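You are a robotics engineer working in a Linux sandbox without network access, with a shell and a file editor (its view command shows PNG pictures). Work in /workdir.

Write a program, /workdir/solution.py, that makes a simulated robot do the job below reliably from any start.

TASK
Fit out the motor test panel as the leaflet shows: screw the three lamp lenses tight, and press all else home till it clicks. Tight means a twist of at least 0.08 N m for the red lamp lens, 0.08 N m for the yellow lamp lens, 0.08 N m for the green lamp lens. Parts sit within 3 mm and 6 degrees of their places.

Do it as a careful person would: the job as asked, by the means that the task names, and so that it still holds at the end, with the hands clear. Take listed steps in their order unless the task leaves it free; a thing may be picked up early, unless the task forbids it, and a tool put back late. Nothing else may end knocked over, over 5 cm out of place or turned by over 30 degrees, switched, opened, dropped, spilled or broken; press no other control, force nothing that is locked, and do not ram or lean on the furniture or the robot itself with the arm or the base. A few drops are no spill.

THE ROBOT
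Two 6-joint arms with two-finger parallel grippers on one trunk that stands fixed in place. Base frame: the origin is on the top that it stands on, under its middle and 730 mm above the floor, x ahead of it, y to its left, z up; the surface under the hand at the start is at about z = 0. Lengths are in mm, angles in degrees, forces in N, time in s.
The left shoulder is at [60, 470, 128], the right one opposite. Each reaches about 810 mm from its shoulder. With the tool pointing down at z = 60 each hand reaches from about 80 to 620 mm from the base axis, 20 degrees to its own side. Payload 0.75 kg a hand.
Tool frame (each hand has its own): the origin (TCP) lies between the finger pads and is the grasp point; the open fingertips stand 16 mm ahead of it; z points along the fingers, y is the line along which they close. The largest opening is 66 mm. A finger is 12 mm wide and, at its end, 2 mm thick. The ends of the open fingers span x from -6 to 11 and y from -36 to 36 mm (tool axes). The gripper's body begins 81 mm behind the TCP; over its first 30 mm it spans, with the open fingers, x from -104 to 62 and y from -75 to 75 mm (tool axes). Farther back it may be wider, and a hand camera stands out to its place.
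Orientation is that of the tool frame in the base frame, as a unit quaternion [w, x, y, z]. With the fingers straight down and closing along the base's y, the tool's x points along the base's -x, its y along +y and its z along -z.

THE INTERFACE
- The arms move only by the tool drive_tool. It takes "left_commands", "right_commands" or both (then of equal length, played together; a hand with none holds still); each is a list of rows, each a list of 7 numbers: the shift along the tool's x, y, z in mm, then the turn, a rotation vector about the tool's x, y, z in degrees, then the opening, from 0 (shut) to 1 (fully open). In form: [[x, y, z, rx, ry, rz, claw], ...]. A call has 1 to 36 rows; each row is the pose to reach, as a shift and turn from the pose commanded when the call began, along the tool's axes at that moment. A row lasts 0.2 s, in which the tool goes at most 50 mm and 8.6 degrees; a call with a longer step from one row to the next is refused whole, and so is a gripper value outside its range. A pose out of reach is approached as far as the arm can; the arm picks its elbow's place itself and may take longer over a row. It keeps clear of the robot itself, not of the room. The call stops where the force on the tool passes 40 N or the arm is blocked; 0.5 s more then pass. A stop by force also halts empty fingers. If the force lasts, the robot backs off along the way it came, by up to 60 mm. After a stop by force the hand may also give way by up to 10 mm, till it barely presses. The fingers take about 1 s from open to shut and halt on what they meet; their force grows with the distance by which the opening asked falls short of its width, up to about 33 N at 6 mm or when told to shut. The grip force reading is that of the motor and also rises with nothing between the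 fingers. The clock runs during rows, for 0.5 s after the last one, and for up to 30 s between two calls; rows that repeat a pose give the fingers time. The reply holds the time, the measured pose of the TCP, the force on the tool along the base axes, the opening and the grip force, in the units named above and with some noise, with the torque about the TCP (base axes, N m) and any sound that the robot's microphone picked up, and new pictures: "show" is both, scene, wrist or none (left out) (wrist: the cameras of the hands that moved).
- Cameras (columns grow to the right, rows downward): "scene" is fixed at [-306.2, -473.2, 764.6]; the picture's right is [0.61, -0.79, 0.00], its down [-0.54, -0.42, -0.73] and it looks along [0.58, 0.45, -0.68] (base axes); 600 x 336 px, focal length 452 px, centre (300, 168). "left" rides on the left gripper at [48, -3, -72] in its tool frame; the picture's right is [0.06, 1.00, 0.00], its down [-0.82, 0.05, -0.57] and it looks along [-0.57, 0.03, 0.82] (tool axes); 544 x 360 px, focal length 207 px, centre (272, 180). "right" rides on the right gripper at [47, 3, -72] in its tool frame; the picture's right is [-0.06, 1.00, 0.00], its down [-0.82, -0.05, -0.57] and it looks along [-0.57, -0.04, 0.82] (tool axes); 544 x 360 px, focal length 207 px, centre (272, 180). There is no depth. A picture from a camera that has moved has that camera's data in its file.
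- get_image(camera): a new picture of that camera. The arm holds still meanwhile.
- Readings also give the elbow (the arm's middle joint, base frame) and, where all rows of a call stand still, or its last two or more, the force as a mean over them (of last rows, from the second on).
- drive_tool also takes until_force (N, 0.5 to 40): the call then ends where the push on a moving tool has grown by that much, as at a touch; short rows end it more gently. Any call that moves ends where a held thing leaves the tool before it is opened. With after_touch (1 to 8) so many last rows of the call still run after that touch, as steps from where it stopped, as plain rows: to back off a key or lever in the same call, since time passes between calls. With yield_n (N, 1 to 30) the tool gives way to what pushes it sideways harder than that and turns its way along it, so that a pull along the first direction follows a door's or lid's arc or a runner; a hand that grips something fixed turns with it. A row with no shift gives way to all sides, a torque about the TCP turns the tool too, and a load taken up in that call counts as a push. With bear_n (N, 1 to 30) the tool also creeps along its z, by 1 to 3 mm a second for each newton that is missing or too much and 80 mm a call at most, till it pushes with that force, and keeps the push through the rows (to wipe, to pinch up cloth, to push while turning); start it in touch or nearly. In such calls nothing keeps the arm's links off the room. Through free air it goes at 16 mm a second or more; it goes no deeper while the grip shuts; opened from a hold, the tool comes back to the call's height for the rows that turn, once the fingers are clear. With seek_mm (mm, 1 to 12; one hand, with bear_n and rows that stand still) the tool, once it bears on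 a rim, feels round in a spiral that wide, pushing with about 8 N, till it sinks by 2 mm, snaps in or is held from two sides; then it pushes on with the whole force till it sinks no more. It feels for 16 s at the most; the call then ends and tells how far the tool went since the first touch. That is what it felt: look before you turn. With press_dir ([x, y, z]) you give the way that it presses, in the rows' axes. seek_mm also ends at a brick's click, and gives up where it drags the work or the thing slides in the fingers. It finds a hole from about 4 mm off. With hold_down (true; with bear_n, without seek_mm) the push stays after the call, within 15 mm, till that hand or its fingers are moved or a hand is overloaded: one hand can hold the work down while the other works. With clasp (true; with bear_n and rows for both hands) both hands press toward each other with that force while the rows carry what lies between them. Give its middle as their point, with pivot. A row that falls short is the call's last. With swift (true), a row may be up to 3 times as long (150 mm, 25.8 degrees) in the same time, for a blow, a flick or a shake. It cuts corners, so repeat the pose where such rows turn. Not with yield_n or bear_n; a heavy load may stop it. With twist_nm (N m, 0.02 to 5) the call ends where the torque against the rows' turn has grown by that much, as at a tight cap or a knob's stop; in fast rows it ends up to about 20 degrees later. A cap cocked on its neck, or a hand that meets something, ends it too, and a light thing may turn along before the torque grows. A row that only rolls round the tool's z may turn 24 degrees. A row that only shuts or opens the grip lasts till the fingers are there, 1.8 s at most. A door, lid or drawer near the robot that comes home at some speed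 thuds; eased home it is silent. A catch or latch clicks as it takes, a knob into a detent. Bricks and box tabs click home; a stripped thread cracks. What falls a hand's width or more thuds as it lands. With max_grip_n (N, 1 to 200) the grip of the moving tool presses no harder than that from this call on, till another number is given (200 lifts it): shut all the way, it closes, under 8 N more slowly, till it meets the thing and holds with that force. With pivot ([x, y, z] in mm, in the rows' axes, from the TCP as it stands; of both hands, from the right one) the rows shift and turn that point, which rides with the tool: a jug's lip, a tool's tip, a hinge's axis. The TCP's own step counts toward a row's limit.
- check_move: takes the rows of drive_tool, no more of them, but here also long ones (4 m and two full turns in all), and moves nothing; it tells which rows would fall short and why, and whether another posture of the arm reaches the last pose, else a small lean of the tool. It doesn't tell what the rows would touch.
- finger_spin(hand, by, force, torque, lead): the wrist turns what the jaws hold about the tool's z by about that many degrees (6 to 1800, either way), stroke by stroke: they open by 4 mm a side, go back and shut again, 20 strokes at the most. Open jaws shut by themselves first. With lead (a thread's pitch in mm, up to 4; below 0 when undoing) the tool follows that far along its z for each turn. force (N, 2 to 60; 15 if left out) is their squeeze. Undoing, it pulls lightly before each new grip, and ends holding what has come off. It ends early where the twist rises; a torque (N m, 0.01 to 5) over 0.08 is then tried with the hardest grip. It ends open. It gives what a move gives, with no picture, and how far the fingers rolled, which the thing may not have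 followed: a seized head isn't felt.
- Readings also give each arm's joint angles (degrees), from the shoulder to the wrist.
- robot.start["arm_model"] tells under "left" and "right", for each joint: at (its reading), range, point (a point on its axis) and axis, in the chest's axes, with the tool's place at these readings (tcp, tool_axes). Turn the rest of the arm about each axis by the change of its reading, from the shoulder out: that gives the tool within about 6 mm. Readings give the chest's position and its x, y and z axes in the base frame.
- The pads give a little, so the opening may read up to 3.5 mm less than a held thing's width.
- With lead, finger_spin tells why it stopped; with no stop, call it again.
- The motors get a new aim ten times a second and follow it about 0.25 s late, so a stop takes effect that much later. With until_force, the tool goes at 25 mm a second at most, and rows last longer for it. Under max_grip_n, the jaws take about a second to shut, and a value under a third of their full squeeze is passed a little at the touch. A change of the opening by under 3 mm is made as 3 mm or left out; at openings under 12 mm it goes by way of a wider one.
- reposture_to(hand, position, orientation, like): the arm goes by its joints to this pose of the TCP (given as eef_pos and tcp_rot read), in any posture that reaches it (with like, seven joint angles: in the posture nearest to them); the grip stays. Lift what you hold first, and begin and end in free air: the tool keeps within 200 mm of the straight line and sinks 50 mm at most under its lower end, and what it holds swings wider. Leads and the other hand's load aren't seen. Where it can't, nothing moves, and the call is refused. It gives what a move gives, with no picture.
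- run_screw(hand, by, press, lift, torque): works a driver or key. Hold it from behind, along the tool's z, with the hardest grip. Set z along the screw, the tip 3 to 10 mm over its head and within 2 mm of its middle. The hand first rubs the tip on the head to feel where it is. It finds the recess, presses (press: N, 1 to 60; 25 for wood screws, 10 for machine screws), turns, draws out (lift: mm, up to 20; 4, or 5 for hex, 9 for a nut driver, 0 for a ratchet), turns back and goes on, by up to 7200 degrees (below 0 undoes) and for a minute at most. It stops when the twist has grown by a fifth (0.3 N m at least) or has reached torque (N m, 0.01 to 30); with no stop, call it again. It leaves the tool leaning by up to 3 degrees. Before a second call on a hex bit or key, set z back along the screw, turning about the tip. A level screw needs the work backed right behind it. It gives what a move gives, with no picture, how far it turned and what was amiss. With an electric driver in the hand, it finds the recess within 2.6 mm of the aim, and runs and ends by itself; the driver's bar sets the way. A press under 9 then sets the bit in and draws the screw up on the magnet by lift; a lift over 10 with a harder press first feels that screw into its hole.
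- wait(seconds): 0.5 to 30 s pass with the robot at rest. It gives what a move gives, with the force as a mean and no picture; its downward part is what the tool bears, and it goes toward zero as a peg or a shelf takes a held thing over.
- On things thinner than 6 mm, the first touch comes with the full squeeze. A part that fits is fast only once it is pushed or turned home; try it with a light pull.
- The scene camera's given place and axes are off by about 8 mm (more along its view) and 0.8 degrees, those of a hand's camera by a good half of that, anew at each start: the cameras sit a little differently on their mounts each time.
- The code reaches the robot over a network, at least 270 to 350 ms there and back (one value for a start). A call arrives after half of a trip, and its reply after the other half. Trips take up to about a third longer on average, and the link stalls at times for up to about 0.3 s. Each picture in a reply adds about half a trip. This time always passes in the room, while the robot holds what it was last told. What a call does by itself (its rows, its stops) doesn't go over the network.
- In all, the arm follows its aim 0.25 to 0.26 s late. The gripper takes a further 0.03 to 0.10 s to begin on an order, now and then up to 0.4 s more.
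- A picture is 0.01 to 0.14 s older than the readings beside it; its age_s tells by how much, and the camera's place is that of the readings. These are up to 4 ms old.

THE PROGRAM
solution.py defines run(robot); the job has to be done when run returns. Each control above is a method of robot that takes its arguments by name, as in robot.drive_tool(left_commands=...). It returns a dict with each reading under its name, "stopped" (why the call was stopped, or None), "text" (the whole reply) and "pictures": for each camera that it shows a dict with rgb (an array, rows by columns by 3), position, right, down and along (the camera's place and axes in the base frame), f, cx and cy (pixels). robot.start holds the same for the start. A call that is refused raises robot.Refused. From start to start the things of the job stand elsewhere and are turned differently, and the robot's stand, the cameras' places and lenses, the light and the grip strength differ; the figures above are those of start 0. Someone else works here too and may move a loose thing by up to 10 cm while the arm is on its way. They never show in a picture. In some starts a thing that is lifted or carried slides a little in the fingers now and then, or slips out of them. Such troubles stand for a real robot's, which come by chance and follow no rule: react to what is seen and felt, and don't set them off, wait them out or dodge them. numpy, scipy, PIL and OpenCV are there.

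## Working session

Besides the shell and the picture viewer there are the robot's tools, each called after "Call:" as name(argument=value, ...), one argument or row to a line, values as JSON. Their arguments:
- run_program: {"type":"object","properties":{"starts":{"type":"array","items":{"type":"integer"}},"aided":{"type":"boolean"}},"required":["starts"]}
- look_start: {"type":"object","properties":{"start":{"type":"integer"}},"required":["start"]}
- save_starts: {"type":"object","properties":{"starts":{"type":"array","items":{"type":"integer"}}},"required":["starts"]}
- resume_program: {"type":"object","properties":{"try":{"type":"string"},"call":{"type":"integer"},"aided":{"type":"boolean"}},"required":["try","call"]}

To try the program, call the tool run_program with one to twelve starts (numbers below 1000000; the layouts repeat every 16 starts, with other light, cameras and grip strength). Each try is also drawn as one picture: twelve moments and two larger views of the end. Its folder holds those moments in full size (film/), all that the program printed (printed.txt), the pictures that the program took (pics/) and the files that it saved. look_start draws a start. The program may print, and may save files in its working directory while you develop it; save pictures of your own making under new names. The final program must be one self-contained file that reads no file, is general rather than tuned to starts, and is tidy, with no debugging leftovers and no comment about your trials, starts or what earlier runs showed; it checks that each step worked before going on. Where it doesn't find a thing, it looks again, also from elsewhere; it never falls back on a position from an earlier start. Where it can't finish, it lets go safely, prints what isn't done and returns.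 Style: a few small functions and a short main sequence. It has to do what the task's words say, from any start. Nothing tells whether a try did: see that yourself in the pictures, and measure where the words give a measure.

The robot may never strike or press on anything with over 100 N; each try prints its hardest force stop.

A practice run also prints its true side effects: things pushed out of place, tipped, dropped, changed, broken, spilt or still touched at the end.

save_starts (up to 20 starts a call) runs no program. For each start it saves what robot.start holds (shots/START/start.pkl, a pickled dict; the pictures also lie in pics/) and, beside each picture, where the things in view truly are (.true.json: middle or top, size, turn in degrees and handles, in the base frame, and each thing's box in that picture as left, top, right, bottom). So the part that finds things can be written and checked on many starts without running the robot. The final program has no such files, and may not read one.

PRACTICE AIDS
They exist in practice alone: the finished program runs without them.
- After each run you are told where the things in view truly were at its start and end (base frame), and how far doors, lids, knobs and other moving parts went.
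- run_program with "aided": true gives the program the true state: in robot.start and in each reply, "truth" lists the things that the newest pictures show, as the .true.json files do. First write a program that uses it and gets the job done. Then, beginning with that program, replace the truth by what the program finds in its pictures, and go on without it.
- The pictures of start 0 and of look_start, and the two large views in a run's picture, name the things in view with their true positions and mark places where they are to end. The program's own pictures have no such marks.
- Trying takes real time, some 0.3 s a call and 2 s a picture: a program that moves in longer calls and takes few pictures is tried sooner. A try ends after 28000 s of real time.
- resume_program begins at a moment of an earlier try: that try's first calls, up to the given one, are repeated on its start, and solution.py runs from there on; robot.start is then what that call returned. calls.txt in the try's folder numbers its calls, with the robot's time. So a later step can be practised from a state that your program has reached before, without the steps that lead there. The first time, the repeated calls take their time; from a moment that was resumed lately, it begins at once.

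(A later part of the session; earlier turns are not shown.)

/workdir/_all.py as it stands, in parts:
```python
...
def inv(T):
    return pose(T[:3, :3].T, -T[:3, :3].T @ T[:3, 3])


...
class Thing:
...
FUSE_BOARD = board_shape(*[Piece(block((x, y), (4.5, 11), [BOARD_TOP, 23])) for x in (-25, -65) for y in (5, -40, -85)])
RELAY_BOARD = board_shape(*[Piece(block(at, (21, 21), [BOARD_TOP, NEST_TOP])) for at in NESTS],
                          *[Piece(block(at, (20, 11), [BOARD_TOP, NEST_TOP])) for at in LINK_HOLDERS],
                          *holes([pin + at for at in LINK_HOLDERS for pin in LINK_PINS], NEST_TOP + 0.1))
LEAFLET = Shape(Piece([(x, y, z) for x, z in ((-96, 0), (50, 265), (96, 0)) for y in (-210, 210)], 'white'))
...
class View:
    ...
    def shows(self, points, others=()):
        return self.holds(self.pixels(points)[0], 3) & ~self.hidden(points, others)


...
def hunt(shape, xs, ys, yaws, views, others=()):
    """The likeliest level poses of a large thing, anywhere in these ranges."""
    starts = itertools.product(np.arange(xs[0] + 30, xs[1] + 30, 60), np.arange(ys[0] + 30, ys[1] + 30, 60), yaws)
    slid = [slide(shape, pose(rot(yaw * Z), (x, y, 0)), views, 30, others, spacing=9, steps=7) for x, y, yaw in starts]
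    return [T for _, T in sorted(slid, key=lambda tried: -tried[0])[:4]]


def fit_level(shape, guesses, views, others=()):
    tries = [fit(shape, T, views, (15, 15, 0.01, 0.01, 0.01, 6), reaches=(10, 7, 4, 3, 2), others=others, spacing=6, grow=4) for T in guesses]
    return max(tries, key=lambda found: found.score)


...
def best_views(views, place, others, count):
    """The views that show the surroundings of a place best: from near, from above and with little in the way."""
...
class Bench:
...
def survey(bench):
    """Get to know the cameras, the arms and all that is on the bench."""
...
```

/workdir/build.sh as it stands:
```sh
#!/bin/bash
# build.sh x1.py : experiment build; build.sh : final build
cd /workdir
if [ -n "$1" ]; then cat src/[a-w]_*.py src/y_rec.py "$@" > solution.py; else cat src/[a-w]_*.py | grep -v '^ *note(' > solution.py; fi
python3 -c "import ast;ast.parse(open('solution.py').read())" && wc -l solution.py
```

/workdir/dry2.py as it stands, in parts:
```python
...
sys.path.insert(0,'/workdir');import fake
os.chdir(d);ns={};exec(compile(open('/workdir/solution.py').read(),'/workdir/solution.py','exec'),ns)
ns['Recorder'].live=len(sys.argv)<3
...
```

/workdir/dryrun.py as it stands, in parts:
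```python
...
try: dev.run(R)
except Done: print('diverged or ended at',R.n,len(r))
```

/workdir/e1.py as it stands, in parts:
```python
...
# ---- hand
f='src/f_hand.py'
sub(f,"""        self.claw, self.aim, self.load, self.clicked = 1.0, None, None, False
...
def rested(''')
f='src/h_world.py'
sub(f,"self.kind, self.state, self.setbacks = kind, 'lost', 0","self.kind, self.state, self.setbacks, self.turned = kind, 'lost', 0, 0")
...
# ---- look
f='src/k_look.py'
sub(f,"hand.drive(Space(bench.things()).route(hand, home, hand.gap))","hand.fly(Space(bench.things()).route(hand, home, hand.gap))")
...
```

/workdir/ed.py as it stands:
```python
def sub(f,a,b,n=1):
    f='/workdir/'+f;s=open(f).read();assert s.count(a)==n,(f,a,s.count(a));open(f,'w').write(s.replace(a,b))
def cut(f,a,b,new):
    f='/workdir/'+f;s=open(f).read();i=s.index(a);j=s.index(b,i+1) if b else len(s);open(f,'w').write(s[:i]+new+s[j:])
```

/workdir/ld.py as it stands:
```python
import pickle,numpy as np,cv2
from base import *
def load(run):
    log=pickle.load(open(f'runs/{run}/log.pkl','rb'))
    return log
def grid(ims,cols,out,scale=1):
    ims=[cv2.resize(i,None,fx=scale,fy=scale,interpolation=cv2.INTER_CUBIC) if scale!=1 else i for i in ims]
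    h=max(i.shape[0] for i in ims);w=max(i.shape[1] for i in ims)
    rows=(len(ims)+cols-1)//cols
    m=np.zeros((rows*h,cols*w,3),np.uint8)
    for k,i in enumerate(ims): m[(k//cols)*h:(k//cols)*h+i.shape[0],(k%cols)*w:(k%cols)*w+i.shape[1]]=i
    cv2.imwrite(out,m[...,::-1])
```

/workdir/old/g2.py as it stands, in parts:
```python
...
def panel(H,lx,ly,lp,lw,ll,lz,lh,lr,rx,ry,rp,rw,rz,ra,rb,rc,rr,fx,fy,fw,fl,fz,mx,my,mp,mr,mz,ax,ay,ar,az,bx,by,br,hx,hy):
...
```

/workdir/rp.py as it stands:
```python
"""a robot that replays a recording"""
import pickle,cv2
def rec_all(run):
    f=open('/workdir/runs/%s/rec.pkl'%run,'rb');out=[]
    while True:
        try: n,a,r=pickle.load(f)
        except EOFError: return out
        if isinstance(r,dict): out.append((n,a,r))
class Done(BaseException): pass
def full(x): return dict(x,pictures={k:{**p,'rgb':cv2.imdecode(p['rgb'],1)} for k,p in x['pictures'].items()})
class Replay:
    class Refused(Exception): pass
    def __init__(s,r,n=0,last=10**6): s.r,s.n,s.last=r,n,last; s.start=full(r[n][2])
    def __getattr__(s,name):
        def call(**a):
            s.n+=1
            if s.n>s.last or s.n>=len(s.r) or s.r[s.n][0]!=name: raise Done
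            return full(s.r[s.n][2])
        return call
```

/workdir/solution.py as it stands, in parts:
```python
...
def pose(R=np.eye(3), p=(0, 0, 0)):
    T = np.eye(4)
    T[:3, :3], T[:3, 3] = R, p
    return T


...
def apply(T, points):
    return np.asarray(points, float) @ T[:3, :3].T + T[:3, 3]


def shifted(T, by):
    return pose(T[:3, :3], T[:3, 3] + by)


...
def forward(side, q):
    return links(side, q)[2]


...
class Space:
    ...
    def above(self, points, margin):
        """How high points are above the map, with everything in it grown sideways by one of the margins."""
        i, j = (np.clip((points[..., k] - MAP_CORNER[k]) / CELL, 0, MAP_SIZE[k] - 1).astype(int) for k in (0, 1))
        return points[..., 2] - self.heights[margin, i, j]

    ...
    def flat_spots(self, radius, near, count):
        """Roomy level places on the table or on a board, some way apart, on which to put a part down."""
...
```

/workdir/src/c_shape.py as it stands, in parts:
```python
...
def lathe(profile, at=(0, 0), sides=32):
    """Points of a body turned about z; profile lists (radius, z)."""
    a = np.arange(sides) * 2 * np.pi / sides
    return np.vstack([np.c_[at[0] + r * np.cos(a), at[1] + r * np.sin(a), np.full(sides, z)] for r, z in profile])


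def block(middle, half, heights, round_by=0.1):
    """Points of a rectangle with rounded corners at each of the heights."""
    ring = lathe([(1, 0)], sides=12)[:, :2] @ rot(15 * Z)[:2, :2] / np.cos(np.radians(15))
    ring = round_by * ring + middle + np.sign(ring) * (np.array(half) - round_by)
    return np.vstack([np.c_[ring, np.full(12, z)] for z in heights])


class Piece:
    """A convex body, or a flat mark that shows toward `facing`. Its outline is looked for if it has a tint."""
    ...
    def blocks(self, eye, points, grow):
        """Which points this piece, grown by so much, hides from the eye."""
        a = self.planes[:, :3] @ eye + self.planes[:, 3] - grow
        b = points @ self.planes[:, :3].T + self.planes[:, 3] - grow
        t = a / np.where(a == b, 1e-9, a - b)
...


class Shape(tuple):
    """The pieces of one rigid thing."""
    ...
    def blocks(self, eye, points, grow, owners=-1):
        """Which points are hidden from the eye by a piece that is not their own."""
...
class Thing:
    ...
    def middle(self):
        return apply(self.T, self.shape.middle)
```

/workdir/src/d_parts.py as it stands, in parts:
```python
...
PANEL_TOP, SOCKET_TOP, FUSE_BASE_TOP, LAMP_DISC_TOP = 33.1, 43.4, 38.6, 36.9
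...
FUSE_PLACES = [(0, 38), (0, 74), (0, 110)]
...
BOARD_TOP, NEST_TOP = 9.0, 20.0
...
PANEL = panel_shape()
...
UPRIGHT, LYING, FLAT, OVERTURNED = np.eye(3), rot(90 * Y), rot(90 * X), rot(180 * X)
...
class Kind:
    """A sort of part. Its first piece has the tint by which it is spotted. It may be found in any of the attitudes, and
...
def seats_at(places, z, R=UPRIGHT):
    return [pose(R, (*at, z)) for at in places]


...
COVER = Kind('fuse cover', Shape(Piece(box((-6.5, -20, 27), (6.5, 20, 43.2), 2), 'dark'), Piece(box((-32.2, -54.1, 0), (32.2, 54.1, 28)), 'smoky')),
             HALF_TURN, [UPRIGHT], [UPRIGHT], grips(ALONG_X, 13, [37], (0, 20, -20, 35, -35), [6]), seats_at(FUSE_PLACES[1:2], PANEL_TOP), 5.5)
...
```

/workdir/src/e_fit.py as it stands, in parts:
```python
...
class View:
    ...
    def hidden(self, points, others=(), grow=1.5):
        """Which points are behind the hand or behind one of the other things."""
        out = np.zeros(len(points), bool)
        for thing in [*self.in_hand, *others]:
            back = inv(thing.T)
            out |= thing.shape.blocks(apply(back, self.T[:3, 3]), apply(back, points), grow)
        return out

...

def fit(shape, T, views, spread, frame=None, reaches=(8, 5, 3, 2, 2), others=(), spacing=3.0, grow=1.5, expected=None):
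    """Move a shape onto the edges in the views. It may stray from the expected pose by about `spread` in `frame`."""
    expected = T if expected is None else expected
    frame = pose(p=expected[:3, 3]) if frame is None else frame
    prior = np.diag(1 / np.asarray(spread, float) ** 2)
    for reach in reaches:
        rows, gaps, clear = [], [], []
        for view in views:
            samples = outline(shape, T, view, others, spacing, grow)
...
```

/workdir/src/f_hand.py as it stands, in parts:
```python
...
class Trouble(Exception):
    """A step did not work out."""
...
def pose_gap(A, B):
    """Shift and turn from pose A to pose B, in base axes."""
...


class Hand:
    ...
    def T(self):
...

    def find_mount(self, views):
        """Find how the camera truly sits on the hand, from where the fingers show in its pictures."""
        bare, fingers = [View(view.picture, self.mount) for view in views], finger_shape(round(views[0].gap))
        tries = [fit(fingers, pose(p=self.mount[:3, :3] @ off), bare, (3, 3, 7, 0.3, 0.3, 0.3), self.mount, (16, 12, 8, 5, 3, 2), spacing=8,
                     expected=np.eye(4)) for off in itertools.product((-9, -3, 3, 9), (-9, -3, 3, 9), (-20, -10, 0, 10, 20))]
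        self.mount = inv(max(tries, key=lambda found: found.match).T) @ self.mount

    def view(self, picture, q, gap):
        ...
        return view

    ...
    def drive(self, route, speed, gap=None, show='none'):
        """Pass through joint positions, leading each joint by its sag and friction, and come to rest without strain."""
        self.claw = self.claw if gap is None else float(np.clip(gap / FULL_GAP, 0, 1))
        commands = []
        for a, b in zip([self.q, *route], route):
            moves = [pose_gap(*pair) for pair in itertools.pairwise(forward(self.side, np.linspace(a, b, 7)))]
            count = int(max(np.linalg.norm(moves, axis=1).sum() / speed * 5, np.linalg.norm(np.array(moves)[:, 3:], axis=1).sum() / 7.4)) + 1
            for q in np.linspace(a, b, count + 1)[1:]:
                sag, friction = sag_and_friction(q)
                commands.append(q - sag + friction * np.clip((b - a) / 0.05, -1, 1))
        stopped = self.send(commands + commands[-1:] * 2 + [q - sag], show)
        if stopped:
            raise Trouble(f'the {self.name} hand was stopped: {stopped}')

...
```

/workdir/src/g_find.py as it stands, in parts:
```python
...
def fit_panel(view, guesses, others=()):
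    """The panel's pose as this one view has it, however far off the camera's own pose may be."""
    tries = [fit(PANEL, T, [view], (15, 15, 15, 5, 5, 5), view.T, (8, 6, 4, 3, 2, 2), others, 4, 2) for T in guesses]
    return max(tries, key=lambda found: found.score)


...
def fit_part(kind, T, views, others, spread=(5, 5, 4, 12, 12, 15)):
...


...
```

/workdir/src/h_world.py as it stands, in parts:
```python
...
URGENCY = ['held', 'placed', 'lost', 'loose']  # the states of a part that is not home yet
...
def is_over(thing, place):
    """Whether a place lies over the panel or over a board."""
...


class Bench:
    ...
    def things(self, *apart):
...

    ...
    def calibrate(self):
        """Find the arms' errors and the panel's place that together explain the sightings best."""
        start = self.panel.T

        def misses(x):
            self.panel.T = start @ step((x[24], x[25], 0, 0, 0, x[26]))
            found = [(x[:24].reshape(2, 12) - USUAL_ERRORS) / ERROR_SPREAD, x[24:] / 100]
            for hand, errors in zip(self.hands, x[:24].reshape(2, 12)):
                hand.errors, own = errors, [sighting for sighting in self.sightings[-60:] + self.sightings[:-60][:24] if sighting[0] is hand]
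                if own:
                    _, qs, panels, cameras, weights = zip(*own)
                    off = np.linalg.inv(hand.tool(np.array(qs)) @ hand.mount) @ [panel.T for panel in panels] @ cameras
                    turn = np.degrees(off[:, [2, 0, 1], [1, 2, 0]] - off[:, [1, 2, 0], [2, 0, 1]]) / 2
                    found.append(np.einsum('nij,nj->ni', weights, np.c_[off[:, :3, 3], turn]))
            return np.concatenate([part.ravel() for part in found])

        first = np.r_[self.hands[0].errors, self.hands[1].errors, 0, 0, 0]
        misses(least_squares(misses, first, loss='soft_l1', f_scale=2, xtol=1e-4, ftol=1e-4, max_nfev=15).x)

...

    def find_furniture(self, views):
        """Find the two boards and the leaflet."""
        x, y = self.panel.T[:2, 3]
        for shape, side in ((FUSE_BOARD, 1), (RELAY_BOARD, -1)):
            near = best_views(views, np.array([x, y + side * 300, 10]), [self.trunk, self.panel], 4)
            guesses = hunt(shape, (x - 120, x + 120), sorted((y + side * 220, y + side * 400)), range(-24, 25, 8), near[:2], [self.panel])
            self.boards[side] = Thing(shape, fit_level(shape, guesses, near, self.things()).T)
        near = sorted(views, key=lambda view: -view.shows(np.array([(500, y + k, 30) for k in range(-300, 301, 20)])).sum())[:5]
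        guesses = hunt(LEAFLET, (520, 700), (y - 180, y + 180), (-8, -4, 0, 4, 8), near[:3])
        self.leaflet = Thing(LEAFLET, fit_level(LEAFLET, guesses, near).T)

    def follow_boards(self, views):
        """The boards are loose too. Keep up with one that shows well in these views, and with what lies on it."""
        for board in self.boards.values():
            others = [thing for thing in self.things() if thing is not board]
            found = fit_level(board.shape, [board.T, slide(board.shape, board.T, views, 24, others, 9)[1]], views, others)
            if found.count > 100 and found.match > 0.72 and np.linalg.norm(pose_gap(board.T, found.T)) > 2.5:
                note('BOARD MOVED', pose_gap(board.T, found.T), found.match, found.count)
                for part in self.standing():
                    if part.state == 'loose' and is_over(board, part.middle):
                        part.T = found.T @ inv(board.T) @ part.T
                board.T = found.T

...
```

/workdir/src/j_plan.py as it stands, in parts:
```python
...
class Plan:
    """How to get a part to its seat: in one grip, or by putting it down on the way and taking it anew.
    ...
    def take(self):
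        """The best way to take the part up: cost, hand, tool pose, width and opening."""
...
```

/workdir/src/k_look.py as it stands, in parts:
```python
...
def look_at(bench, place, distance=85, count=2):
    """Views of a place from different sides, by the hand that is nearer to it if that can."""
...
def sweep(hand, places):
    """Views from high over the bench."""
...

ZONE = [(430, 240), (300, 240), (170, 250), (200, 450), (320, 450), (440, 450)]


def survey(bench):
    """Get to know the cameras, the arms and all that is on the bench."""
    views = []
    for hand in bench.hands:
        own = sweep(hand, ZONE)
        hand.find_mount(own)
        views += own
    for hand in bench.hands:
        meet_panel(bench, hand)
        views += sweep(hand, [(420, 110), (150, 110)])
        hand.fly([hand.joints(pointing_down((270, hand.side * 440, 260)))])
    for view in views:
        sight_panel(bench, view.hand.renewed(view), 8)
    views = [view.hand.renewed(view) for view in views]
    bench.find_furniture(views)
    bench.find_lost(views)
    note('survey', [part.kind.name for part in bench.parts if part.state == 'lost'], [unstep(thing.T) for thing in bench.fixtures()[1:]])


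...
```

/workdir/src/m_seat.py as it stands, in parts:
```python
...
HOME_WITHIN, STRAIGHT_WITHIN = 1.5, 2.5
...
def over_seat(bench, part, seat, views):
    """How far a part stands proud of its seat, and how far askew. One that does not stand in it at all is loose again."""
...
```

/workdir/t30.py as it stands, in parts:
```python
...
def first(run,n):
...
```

View /workdir/v/a.png

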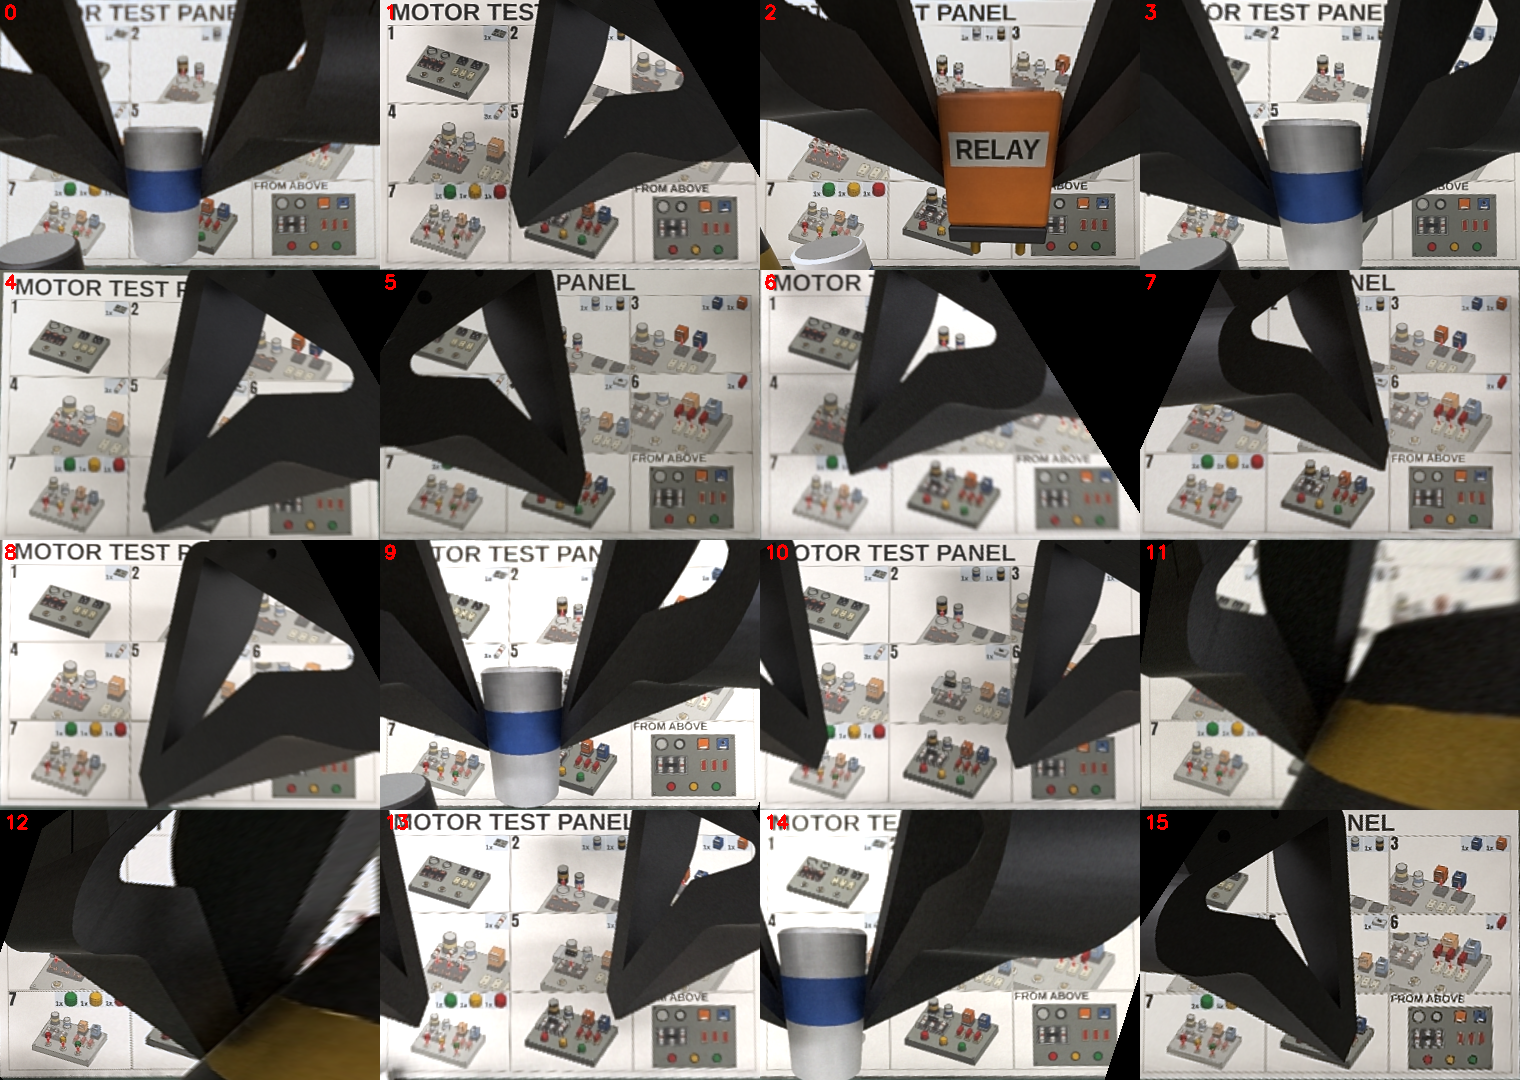

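```bash
cd /workdir; cat > t36.py <<'E'
import dev
from dev import *
from rp import *
from t30 import first
dev.note=lambda *w,**k:None
_fl=dev.fit_level
def fl(*a,**k):
    f=_fl(*a,**k); print(' %.2f/%d'%(f.match,f.count),end=''); return f
dev.fit_level=fl
Bench.find_lost=lambda s,v:None
for run in sys.argv[1:]:
    print(run,end='')
    try: B=Bench(Replay(first(run,40))); survey(B)
    except Done: pass
    print(flush=True)
E
(python t36.py $(ls runs | grep "^017") > /tmp/a.txt &  python t36.py $(ls runs | grep "^016") > /tmp/b.txt; wait); cat /tmp/a.txt /tmp/b.txt
```

```text
017_start106 0.72/274 0.79/426 0.59/344
017_start107 0.86/336 0.78/520 0.66/332
017_start108 0.78/286 0.81/539 0.62/280
017_start109 0.84/336 0.82/499 0.60/414
017_start110 0.71/344 0.85/501 0.65/346
017_start111 0.78/315 0.72/509 0.57/256
017_start115 0.62/355 0.80/434 0.67/273
017_start117 0.84/235 0.82/489 0.63/432
017_start118 0.67/350 0.77/482 0.57/418
017_start119 0.85/362 0.84/501 0.62/375
016_start100 0.71/339 0.83/428 0.53/365
016_start101 0.86/219 0.80/475 0.57/431
016_start102 0.66/323 0.80/479 0.58/414
016_start103 0.84/345 0.81/406 0.65/368
016_start104 0.88/209 0.79/439 0.46/336
016_start105 0.67/344 0.83/494 0.63/430
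016_start96 0.77/330 0.80/485 0.64/401
016_start97 0.74/248 0.87/513 0.63/415
016_start98 0.76/322 0.83/508 0.66/401
016_start99 0.68/374 0.78/532 0.63/277
```

```bash
cd /workdir; python - <<'E'
from ed import *
cut('src/h_world.py','    def find_furniture(self, views):','    def follow_boards(self, views):','''    def find_furniture(self, views):
        """Find the two boards and the leaflet. Returns whether all three were made out."""
        (x, y), self.boards, fits = self.panel.T[:2, 3], {}, []
        for shape, side in ((FUSE_BOARD, 1), (RELAY_BOARD, -1)):
            near = best_views(views, np.array([x, y + side * 300, 10]), [self.trunk, self.panel], 4)
            guesses = hunt(shape, (x - 120, x + 120), sorted((y + side * 220, y + side * 400)), range(-24, 25, 8), near[:2], [self.panel])
            fits.append(fit_level(shape, guesses, near, self.things()))
            self.boards[side] = Thing(shape, fits[-1].T)
        near = sorted(views, key=lambda view: -view.shows(np.array([(500, y + k, 30) for k in range(-300, 301, 20)])).sum())[:5]
        fits.append(fit_level(LEAFLET, hunt(LEAFLET, (520, 700), (y - 180, y + 180), (-8, -4, 0, 4, 8), near[:3]), near))
        self.leaflet = Thing(LEAFLET, fits[-1].T)
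        return all(found.match > least for found, least in zip(fits, (0.35, 0.35, 0.2)))

''')
sub('src/k_look.py',"""    bench.find_furniture(views)
""","""    if not bench.find_furniture(views):
        views += [view for hand in bench.hands for view in sweep(hand, SECOND_LOOK)]
        if not bench.find_furniture(views):
            raise Trouble('the boards and the leaflet are not all to be seen')
""")
sub('src/k_look.py',"""ZONE = [(430, 240), (300, 240), (170, 250), (200, 450), (320, 450), (440, 450)]
""","""FIRST_LOOK = [(430, 240), (300, 240), (170, 250), (200, 450), (320, 450), (440, 450)]
SECOND_LOOK = [(400, 160), (380, 340), (240, 350)]
""")
sub('src/k_look.py',"sweep(hand, ZONE)","sweep(hand, FIRST_LOOK)")
sub('src/f_hand.py',"""        self.mount = inv(max(tries, key=lambda found: found.match).T) @ self.mount
""","""        best = max(tries, key=lambda found: found.match)
        if best.match < 0.5:
            raise Trouble(f'the {self.name} camera does not show the fingers clearly')
        self.mount = inv(best.T) @ self.mount
""")
E
cat ed.py; sed -i 's/ZONE/FIRST_LOOK/' t30.py t31.py; grep -n "def find_furniture" -A28 src/h_world.py; python t36.py 017_start106
```

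```text
def sub(f,a,b,n=1):
    f='/workdir/'+f;s=open(f).read();assert s.count(a)==n,(f,a,s.count(a));open(f,'w').write(s.replace(a,b))
def cut(f,a,b,new):
    f='/workdir/'+f;s=open(f).read();i=s.index(a);j=s.index(b,i+1) if b else len(s);open(f,'w').write(s[:i]+new+s[j:])
80:    def find_furniture(self, views):
81-        """Find the two boards and the leaflet. Returns whether all three were made out."""
82-        (x, y), self.boards, fits = self.panel.T[:2, 3], {}, []
83-        for shape, side in ((FUSE_BOARD, 1), (RELAY_BOARD, -1)):
84-            near = best_views(views, np.array([x, y + side * 300, 10]), [self.trunk, self.panel], 4)
85-            guesses = hunt(shape, (x - 120, x + 120), sorted((y + side * 220, y + side * 400)), range(-24, 25, 8), near[:2], [self.panel])
86-            fits.append(fit_level(shape, guesses, near, self.things()))
87-            self.boards[side] = Thing(shape, fits[-1].T)
88-        near = sorted(views, key=lambda view: -view.shows(np.array([(500, y + k, 30) for k in range(-300, 301, 20)])).sum())[:5]
89-        fits.append(fit_level(LEAFLET, hunt(LEAFLET, (520, 700), (y - 180, y + 180), (-8, -4, 0, 4, 8), near[:3]), near))
90-        self.leaflet = Thing(LEAFLET, fits[-1].T)
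91-        return all(found.match > least for found, least in zip(fits, (0.35, 0.35, 0.2)))
92-
93-    def follow_boards(self, views):
94-        """The boards are loose too. Keep up with one that shows well in these views, and with what lies on it."""
95-        for board in self.boards.values():
96-            others = [thing for thing in self.things() if thing is not board]
97-            found = fit_level(board.shape, [board.T, slide(board.shape, board.T, views, 24, others, 9)[1]], views, others)
98-            if found.count > 100 and found.match > 0.72 and np.linalg.norm(pose_gap(board.T, found.T)) > 2.5:
99-                note('BOARD MOVED', pose_gap(board.T, found.T), found.match, found.count)
100-                for part in self.standing():
101-                    if part.state == 'loose' and is_over(board, part.middle):
102-                        part.T = found.T @ inv(board.T) @ part.T
103-                board.T = found.T
104-
105-    def patches(self, views, tint, floors):
106-        """Patches of a tint that nothing known accounts for, the nearest seen first: place, area and floor under it."""
107-        found = []
108-        for view, floor in itertools.product(views, floors):
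017_start106 0.72/274 0.79/426 0.59/344
```

```bash
cd /workdir; ./build.sh; for f in src/[a-w]_*.py; do awk -v f=$f 'length>140 && $0 !~ /^ *note\(/ {print f":"NR": "$0}' $f; done; grep -n "#" solution.py | grep -v "^[0-9]*:# -----" | cut -c1-200
```

```text
1745 solution.py
src/d_parts.py:31:         pieces += [Piece(block((side * x, y), half, [FUSE_BASE_TOP, 49.6])) for side in (-1, 1) for x, half in ((20, (3.7, 9.9)), (27.5, (1.3, 4)))]
src/d_parts.py:41:     return Shape(Piece(block((0, 0), (110, 115), [0, BOARD_TOP]), 'tan'), Piece(block((-98, 0), (9, 55), [BOARD_TOP + 0.1]), 'grey', Z), *fittings)
src/d_parts.py:127:     return Kind(tint + ' lamp lens', lens_shape(tint), ROUND, [UPRIGHT, LYING, OVERTURNED], [UPRIGHT, LYING], holds, seats_at([place], LAMP_DISC_TOP), 5.8)
src/d_parts.py:134: FUSE = Kind('fuse', Shape(*[Piece(lathe([(6.7, -z), (6.7, z)], sides=16), tint) for z, tint in ((3.5, 'red'), (16, 'white'), (25.3, 'grey'))]),
src/d_parts.py:138: COVER = Kind('fuse cover', Shape(Piece(box((-6.5, -20, 27), (6.5, 20, 43.2), 2), 'dark'), Piece(box((-32.2, -54.1, 0), (32.2, 54.1, 28)), 'smoky')),
src/d_parts.py:139:              HALF_TURN, [UPRIGHT], [UPRIGHT], grips(ALONG_X, 13, [37], (0, 20, -20, 35, -35), [6]), seats_at(FUSE_PLACES[1:2], PANEL_TOP), 5.5)
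src/e_fit.py:50:         found = cv2.remap(self.levels[tint] if tint else self.rgb, uv.astype(np.float32), None, cv2.INTER_LINEAR, borderMode=cv2.BORDER_REPLICATE)
src/f_hand.py:147:             count = int(max(np.linalg.norm(moves, axis=1).sum() / speed * 5, np.linalg.norm(np.array(moves)[:, 3:], axis=1).sum() / 7.4)) + 1
src/f_hand.py:173:             commands.append(q - sag + bend + circle * min(1, 0.4 + turn / 8) * out + friction * (1, 0.5, 0.5, 1, 1, 1) * np.clip(on / 0.1, -1, 1))
src/g_find.py:15:     tries = [fit(shape, T, views, (15, 15, 0.01, 0.01, 0.01, 6), reaches=(10, 7, 4, 3, 2), others=others, spacing=6, grow=4) for T in guesses]
src/g_find.py:62:     return max(tries, key=lambda found: found.score - 0.03 * found.count * max(space.above(apply(found.T, kind.shape.corners), 0).min() - 2.5, 0))
src/h_world.py:63:                 hand.errors, own = errors, [sighting for sighting in self.sightings[-60:] + self.sightings[:-60][:24] if sighting[0] is hand]
src/h_world.py:119:         return found.match > 0.5 if kind is COVER else found.match > 0.42 and tinted_share(kind.shape, found.T, views, self.fixtures()) > 0.06
src/h_world.py:129:                     tries = [(search(kind, place, floor, near, self.things()), kind, place, near) for kind in kinds if 0.15 < area / kind.patch < 2.5]
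src/j_plan.py:75:         for spot in space.flat_spots(np.linalg.norm(np.ptp(kind.shape.corners, axis=0)) / 2, (self.part.middle + self.bench.panel.middle) / 2, 5):
src/j_plan.py:83:         self.tables = {hand: np.array([self.holds(hand, T).cost for T in self.stops]).reshape(-1, len(kind.grips)) for hand in self.bench.hands}
src/k_look.py:28:     good = [k for k in good if not any(thing.shape.blocks(apply(inv(thing.T), (tools[k] @ hand.mount)[:3, 3]), apply(inv(thing.T), [place + 12 * Z]), 0)
src/k_look.py:178:     places = sorted(np.array(list(itertools.product((150, 310, 470), range(-640, 641, 160), [20.0]))), key=lambda place: np.linalg.norm(place - last))
src/l_handle.py:55:     slides = [pose(rot(turn * Y), (x, 0, z + 10)) @ pose(p=-10 * Z) for x, z, turn in itertools.product((-5, 5), (-5, 5), {-swing, 0, swing})]
src/m_seat.py:46:     found = max((fit_part(part.kind, shifted(T, z * Z), views, others, (2, 2, 4, 4, 4, 4)) for z in (0, part.kind.entry)), key=lambda found: found.score)
src/m_seat.py:68:         if not hand.clicked and min(height, over_seat(bench, part, seat, look_at(bench, part.middle))[0]) > HOME_WITHIN + 1.5 * part.was_home:
src/n_main.py:72:         return URGENCY.index(part.state), not is_over(bench.panel, part.middle), part.setbacks + min(Plan(bench, part, seat).take()[0], 20) / 10
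src/n_main.py:73:     parts = [part for part in bench.parts if part.state == 'held'] or [part for part in bench.parts if part.kind is kind and part.state != 'home']
222:# Panel and boards have their axes as seen from the robot: x away from it, y to the left, z up from the table.
294:ALONG_X, ALONG_Y, ALONG_Z = rot(-90 * Z) @ DOWN, DOWN, FLAT  # the line along which the fingers close
526:# The readings are off by six joint offsets and by a shift and turn of the arm about its shoulder.
529:STIFFNESS = np.radians([43, 265, 227, 78, 37, 10.4])  # N m for a degree that a joint is held off its command
804:URGENCY = ['held', 'placed', 'lost', 'loose']  # the states of a part that is not home yet
1409:    swing = 0 if load.part.kind in LENSES else 18  # a lens mirrors its surroundings, so its tilt can't be read from its outline
1452:        if is_over(bench.panel, part.middle):  # it is fast in its socket, and must not be hauled on
1517:PUSHES = [(10, 0), (14, 0), (18, 0), (22, 0), (16, 2.5), (27, 0), (32, 0)]  # force, and how wide to waggle under it
1562:        if part.kind is FUSE:  # next time, aim a little toward the end that went down
```

```bash
cd /workdir; python - <<'E'
from ed import *
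sub('src/d_parts.py',"""        pieces += [Piece(block((side * x, y), half, [FUSE_BASE_TOP, 49.6])) for side in (-1, 1) for x, half in ((20, (3.7, 9.9)), (27.5, (1.3, 4)))]
""","""        pieces += [Piece(block((side * x, y), half, [FUSE_BASE_TOP, 49.6]))
                   for side in (-1, 1) for x, half in ((20, (3.7, 9.9)), (27.5, (1.3, 4)))]
""")
sub('src/d_parts.py',"""[0, BOARD_TOP]), 'tan'), Piece(block((-98""","""[0, BOARD_TOP]), 'tan'),
                 Piece(block((-98""")
sub('src/d_parts.py',"""[UPRIGHT, LYING], holds, seats_at([place], LAMP_DISC_TOP), 5.8)""","""[UPRIGHT, LYING], holds,
                seats_at([place], LAMP_DISC_TOP), 5.8)""")
sub('src/d_parts.py',"""FUSE = Kind('fuse', Shape(*[Piece(lathe([(6.7, -z), (6.7, z)], sides=16), tint) for z, tint in ((3.5, 'red'), (16, 'white'), (25.3, 'grey'))]),
""","""FUSE = Kind('fuse',
            Shape(*[Piece(lathe([(6.7, -z), (6.7, z)], sides=16), tint) for z, tint in ((3.5, 'red'), (16, 'white'), (25.3, 'grey'))]),
""")
sub('src/d_parts.py',"""COVER = Kind('fuse cover', Shape(""","""COVER = Kind('fuse cover',
             Shape(""")
sub('src/d_parts.py',""", [6]), seats_at(FUSE_PLACES[1:2]""",""", [6]),
             seats_at(FUSE_PLACES[1:2]""")
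sub('src/e_fit.py',"""        found = cv2.remap(self.levels[tint] if tint else self.rgb, uv""","""        image = self.levels[tint] if tint else self.rgb
        found = cv2.remap(image, uv""")
sub('src/f_hand.py',"""            moves = [pose_gap(*pair) for pair in itertools.pairwise(forward(self.side, np.linspace(a, b, 7)))]
            count = int(max(np.linalg.norm(moves, axis=1).sum() / speed * 5, np.linalg.norm(np.array(moves)[:, 3:], axis=1).sum() / 7.4)) + 1
""","""            moves = np.array([pose_gap(*pair) for pair in itertools.pairwise(forward(self.side, np.linspace(a, b, 7)))])
            count = int(max(np.linalg.norm(moves, axis=1).sum() / speed * 5, np.linalg.norm(moves[:, 3:], axis=1).sum() / 7.4)) + 1
""")
sub('src/f_hand.py',"""            commands.append(q - sag + bend + circle * min(1, 0.4 + turn / 8) * out + friction * (1, 0.5, 0.5, 1, 1, 1) * np.clip(on / 0.1, -1, 1))
""","""            lead = friction * (1, 0.5, 0.5, 1, 1, 1) * np.clip(on / 0.1, -1, 1)
            commands.append(q - sag + bend + circle * min(1, 0.4 + turn / 8) * out + lead)
""")
sub('src/e_fit.py',"""def fit(shape, T, views,""","""def best_fit(tries):
    return max(tries, key=lambda found: found.score)


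def fit(shape, T, views,""")
sub('src/g_find.py',"""    tries = [fit(shape, T, views, (15, 15, 0.01, 0.01, 0.01, 6), reaches=(10, 7, 4, 3, 2), others=others, spacing=6, grow=4) for T in guesses]
    return max(tries, key=lambda found: found.score)
""","""    return best_fit(fit(shape, T, views, (15, 15, 0.01, 0.01, 0.01, 6), None, (10, 7, 4, 3, 2), others, 6, 4) for T in guesses)
""")
sub('src/g_find.py',"""    tries = [fit(PANEL, T, [view], (15, 15, 15, 5, 5, 5), view.T, (8, 6, 4, 3, 2, 2), others, 4, 2) for T in guesses]
    return max(tries, key=lambda found: found.score)
""","""    return best_fit(fit(PANEL, T, [view], (15, 15, 15, 5, 5, 5), view.T, (8, 6, 4, 3, 2, 2), others, 4, 2) for T in guesses)
""")
sub('src/g_find.py',"""    return max(tries, key=lambda found: found.score - 0.03 * found.count * max(space.above(apply(found.T, kind.shape.corners), 0).min() - 2.5, 0))
""","""    afloat = {found: max(space.above(apply(found.T, kind.shape.corners), 0).min() - 2.5, 0) for found in tries}
    return max(tries, key=lambda found: found.score - 0.03 * found.count * afloat[found])
""")
sub('src/h_world.py',"""        start = self.panel.T

""","""        start, used = self.panel.T, self.sightings[-60:] + self.sightings[:-60][:24]

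""")
sub('src/h_world.py',"for sighting in self.sightings[-60:] + self.sightings[:-60][:24] if","for sighting in used if")
sub('src/h_world.py',"""        return found.match > 0.5 if kind is COVER else found.match > 0.42 and tinted""","""        if kind is COVER:
            return found.match > 0.5
        return found.match > 0.42 and tinted""")
sub('src/h_world.py',"""kind, place, near) for kind in kinds if 0.15""","""kind, place, near)
                             for kind in kinds if 0.15""")
sub('src/j_plan.py',"""        for spot in space.flat_spots(np.linalg.norm(np.ptp(kind.shape.corners, axis=0)) / 2, (self""","""        radius = np.linalg.norm(np.ptp(kind.shape.corners, axis=0)) / 2
        for spot in space.flat_spots(radius, (self""")
sub('src/j_plan.py',""".reshape(-1, len(kind.grips)) for hand in self.bench.hands}""",""".reshape(-1, len(kind.grips))
                       for hand in self.bench.hands}""")
sub('src/k_look.py',"""    good = [k for k in good if not any(thing.shape.blocks(apply(inv(thing.T), (tools[k] @ hand.mount)[:3, 3]), apply(inv(thing.T), [place + 12 * Z]), 0)
                                       for thing in fixtures)]
""","""    good = [k for k in good if not any(thing.hides((tools[k] @ hand.mount)[:3, 3], [place + 12 * Z], 0) for thing in fixtures)]
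""")
sub('src/c_shape.py',"""        return apply(self.T, self.shape.middle)
""","""        return apply(self.T, self.shape.middle)

    def hides(self, eye, points, grow):
        back = inv(self.T)
        return self.shape.blocks(apply(back, eye), apply(back, points), grow)
""")
sub('src/e_fit.py',"""            back = inv(thing.T)
            out |= thing.shape.blocks(apply(back, self.T[:3, 3]), apply(back, points), grow)
""","""            out |= thing.hides(self.T[:3, 3], points, grow)
""")
sub('src/k_look.py',"""    places = sorted(np.array(list(itertools.product((150, 310, 470), range(-640, 641, 160), [20.0]))), key=lambda place: np.linalg.norm(place - last))
    views = []
    for place in [last] + places:
""","""    places, views = np.array(list(itertools.product((150, 310, 470), range(-640, 641, 160), [20.0]))), []
    for place in [last] + sorted(places, key=lambda place: np.linalg.norm(place - last)):
""")
sub('src/l_handle.py',"""@ pose(p=-10 * Z) for x, z, turn in""","""@ pose(p=-10 * Z)
              for x, z, turn in""")
sub('src/m_seat.py',"""    found = max((fit_part(part.kind, shifted(T, z * Z), views, others, (2, 2, 4, 4, 4, 4)) for z in (0, part.kind.entry)), key=lambda found: found.score)
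""","""    found = best_fit(fit_part(part.kind, shifted(T, z * Z), views, others, (2, 2, 4, 4, 4, 4)) for z in (0, part.kind.entry))
""")
sub('src/m_seat.py',"""        if not hand.clicked and min(height, over_seat(bench, part, seat, look_at(bench, part.middle))[0]) > HOME_WITHIN + 1.5 * part.was_home:
""","""        allowed = HOME_WITHIN + 1.5 * part.was_home
        if not hand.clicked and min(height, over_seat(bench, part, seat, look_at(bench, part.middle))[0]) > allowed:
""")
sub('src/n_main.py',"""        return URGENCY.index(part.state), not is_over(bench.panel, part.middle), part.setbacks + min(Plan(bench, part, seat).take()[0], 20) / 10
    parts = [part for part in bench.parts if part.state == 'held'] or [part for part in bench.parts if part.kind is kind and part.state != 'home']
""","""        cost = min(Plan(bench, part, seat).take()[0], 20)
        return URGENCY.index(part.state), not is_over(bench.panel, part.middle), part.setbacks + cost / 10

    held = [part for part in bench.parts if part.state == 'held']
    parts = held or [part for part in bench.parts if part.kind is kind and part.state != 'home']
""")
E
tail -c 200 src/m_seat.py | cat -A | tail -3; tail -c 100 src/j_plan.py | cat -A | tail -4; ./build.sh; grep -n -B3 "^# -----" solution.py | cut -c1-80
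cat > t37.py <<'E'
"""replay a recording through the final solution.py and compare the calls"""
import sys,numpy as np,importlib.util
from rp import *
sp=importlib.util.spec_from_file_location('sol','/workdir/solution.py');sol=importlib.util.module_from_spec(sp);sp.loader.exec_module(sol)
class R(Replay):
    worst=0
    def __getattr__(s,name):
        f=Replay.__getattr__(s,name)
        def call(**a):
            x=f(**a); b=s.r[s.n][1]
            for k in a:
                if isinstance(a[k],str): assert a[k]==b[k]
                else:
                    assert np.shape(a[k])==np.shape(b[k]),(s.n,k)
                    R.worst=max(R.worst,np.abs(np.subtract(a[k],b[k])).max())
            return x
        return call
r=R(rec_all(sys.argv[1]))
try: sol.run(r)
except Done: print('diverged')
print(sys.argv[1],r.n,len(r.r),R.worst)
E
(python t37.py 017_start110 > /tmp/a.txt 2>&1 &  python t37.py 017_start109 > /tmp/b.txt 2>&1; wait); cat /tmp/a.txt /tmp/b.txt
```

```text
    if not tight:$
        raise Trouble(f'the {part.kind.name} is not tight yet')$
    part.state = 'home'$
part.T @ inv(hand.load.T), hand.load.width + 8))$
        return min(ways, key=lambda way: way[0])$
$
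$
1767 solution.py
11-
12-cv2.setNumThreads(1)
13-
14:# ---------------------------------------------------------------- poses (4 x
--
74-    return pose(rot(yaw * Z) @ DOWN @ rot(lean * Y), p)
75-
76-
77:# ---------------------------------------------------------------- the arms' 
--
135-    return np.c_[moved[:, :3, 3] - T[:3, 3], np.degrees(spin[:, [2, 0, 1], [
136-
137-
138:# ---------------------------------------------------------------- shapes, m
--
214-        return self.shape.blocks(apply(back, eye), apply(back, points), grow
215-
216-
217:# ---------------------------------------------------------------- the thing
--
368-LEAFLET_ORDER = [BLACK_CAPACITOR, WHITE_CAPACITOR, RELAY, TIMER, FUSE, COVER
369-
370-
371:# ---------------------------------------------------------------- fitting s
--
535-    return score.max(), shifted(T, shifts[score.argmax()])
536-
537-
538:# ---------------------------------------------------------------- a hand: w
--
736-        return width - 5 < self.gap < width + 3
737-
738-
739:# ---------------------------------------------------------------- finding t
--
814-    return shifted(T, ((BOARD_TOP if 6 < lowest < BOARD_TOP else max(lowest,
815-
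816-
817:# ---------------------------------------------------------------- what is k
--
954-                    part.T, part.state = rested(kind.shape, found.T), 'loose
955-
956-
957:# ---------------------------------------------------------------- free spac
--
1075-        return found
1076-
1077-
1078:# ---------------------------------------------------------------- planning
--
1193-        return min(ways, key=lambda way: way[0])
1194-
1195-
1196:# ---------------------------------------------------------------- going ab
--
1376-    raise Trouble(f'the {part.kind.name} is nowhere to be seen')
1377-
1378-
1379:# ---------------------------------------------------------------- taking u
--
1531-    hand.line(shifted(hand.T, HOVER * Z))
1532-
1533-
1534:# ---------------------------------------------------------------- pushing 
--
1638-    if not tight:
1639-        raise Trouble(f'the {part.kind.name} is not tight yet')
1640-    part.state = 'home'
1641:# ---------------------------------------------------------------- the job
the orange relay does not go in; trying again
the fuse is not in its socket; trying again
the fuse is not in its socket; trying again
the link plug is not where it was; trying again
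All parts are home and the lenses are tight.
017_start110 663 664 0
the fuse cover has slid in the fingers; trying again
the right hand was stopped: a pose is out of reach; trying again
the green lamp lens is not where it was; trying again
All parts are home and the lenses are tight.
017_start109 597 598 0
```

```bash
cd /workdir; printf '\n\n' >> src/m_seat.py; ./build.sh; cp -r src old/src_018; cp solution.py old/solution_018.py; grep -n "note\|truth\|pickle\|open(" solution.py; md5sum solution.py
```

```text
1769 solution.py
8ea1dd9964459e0b308d603060c74cc4  solution.py
```

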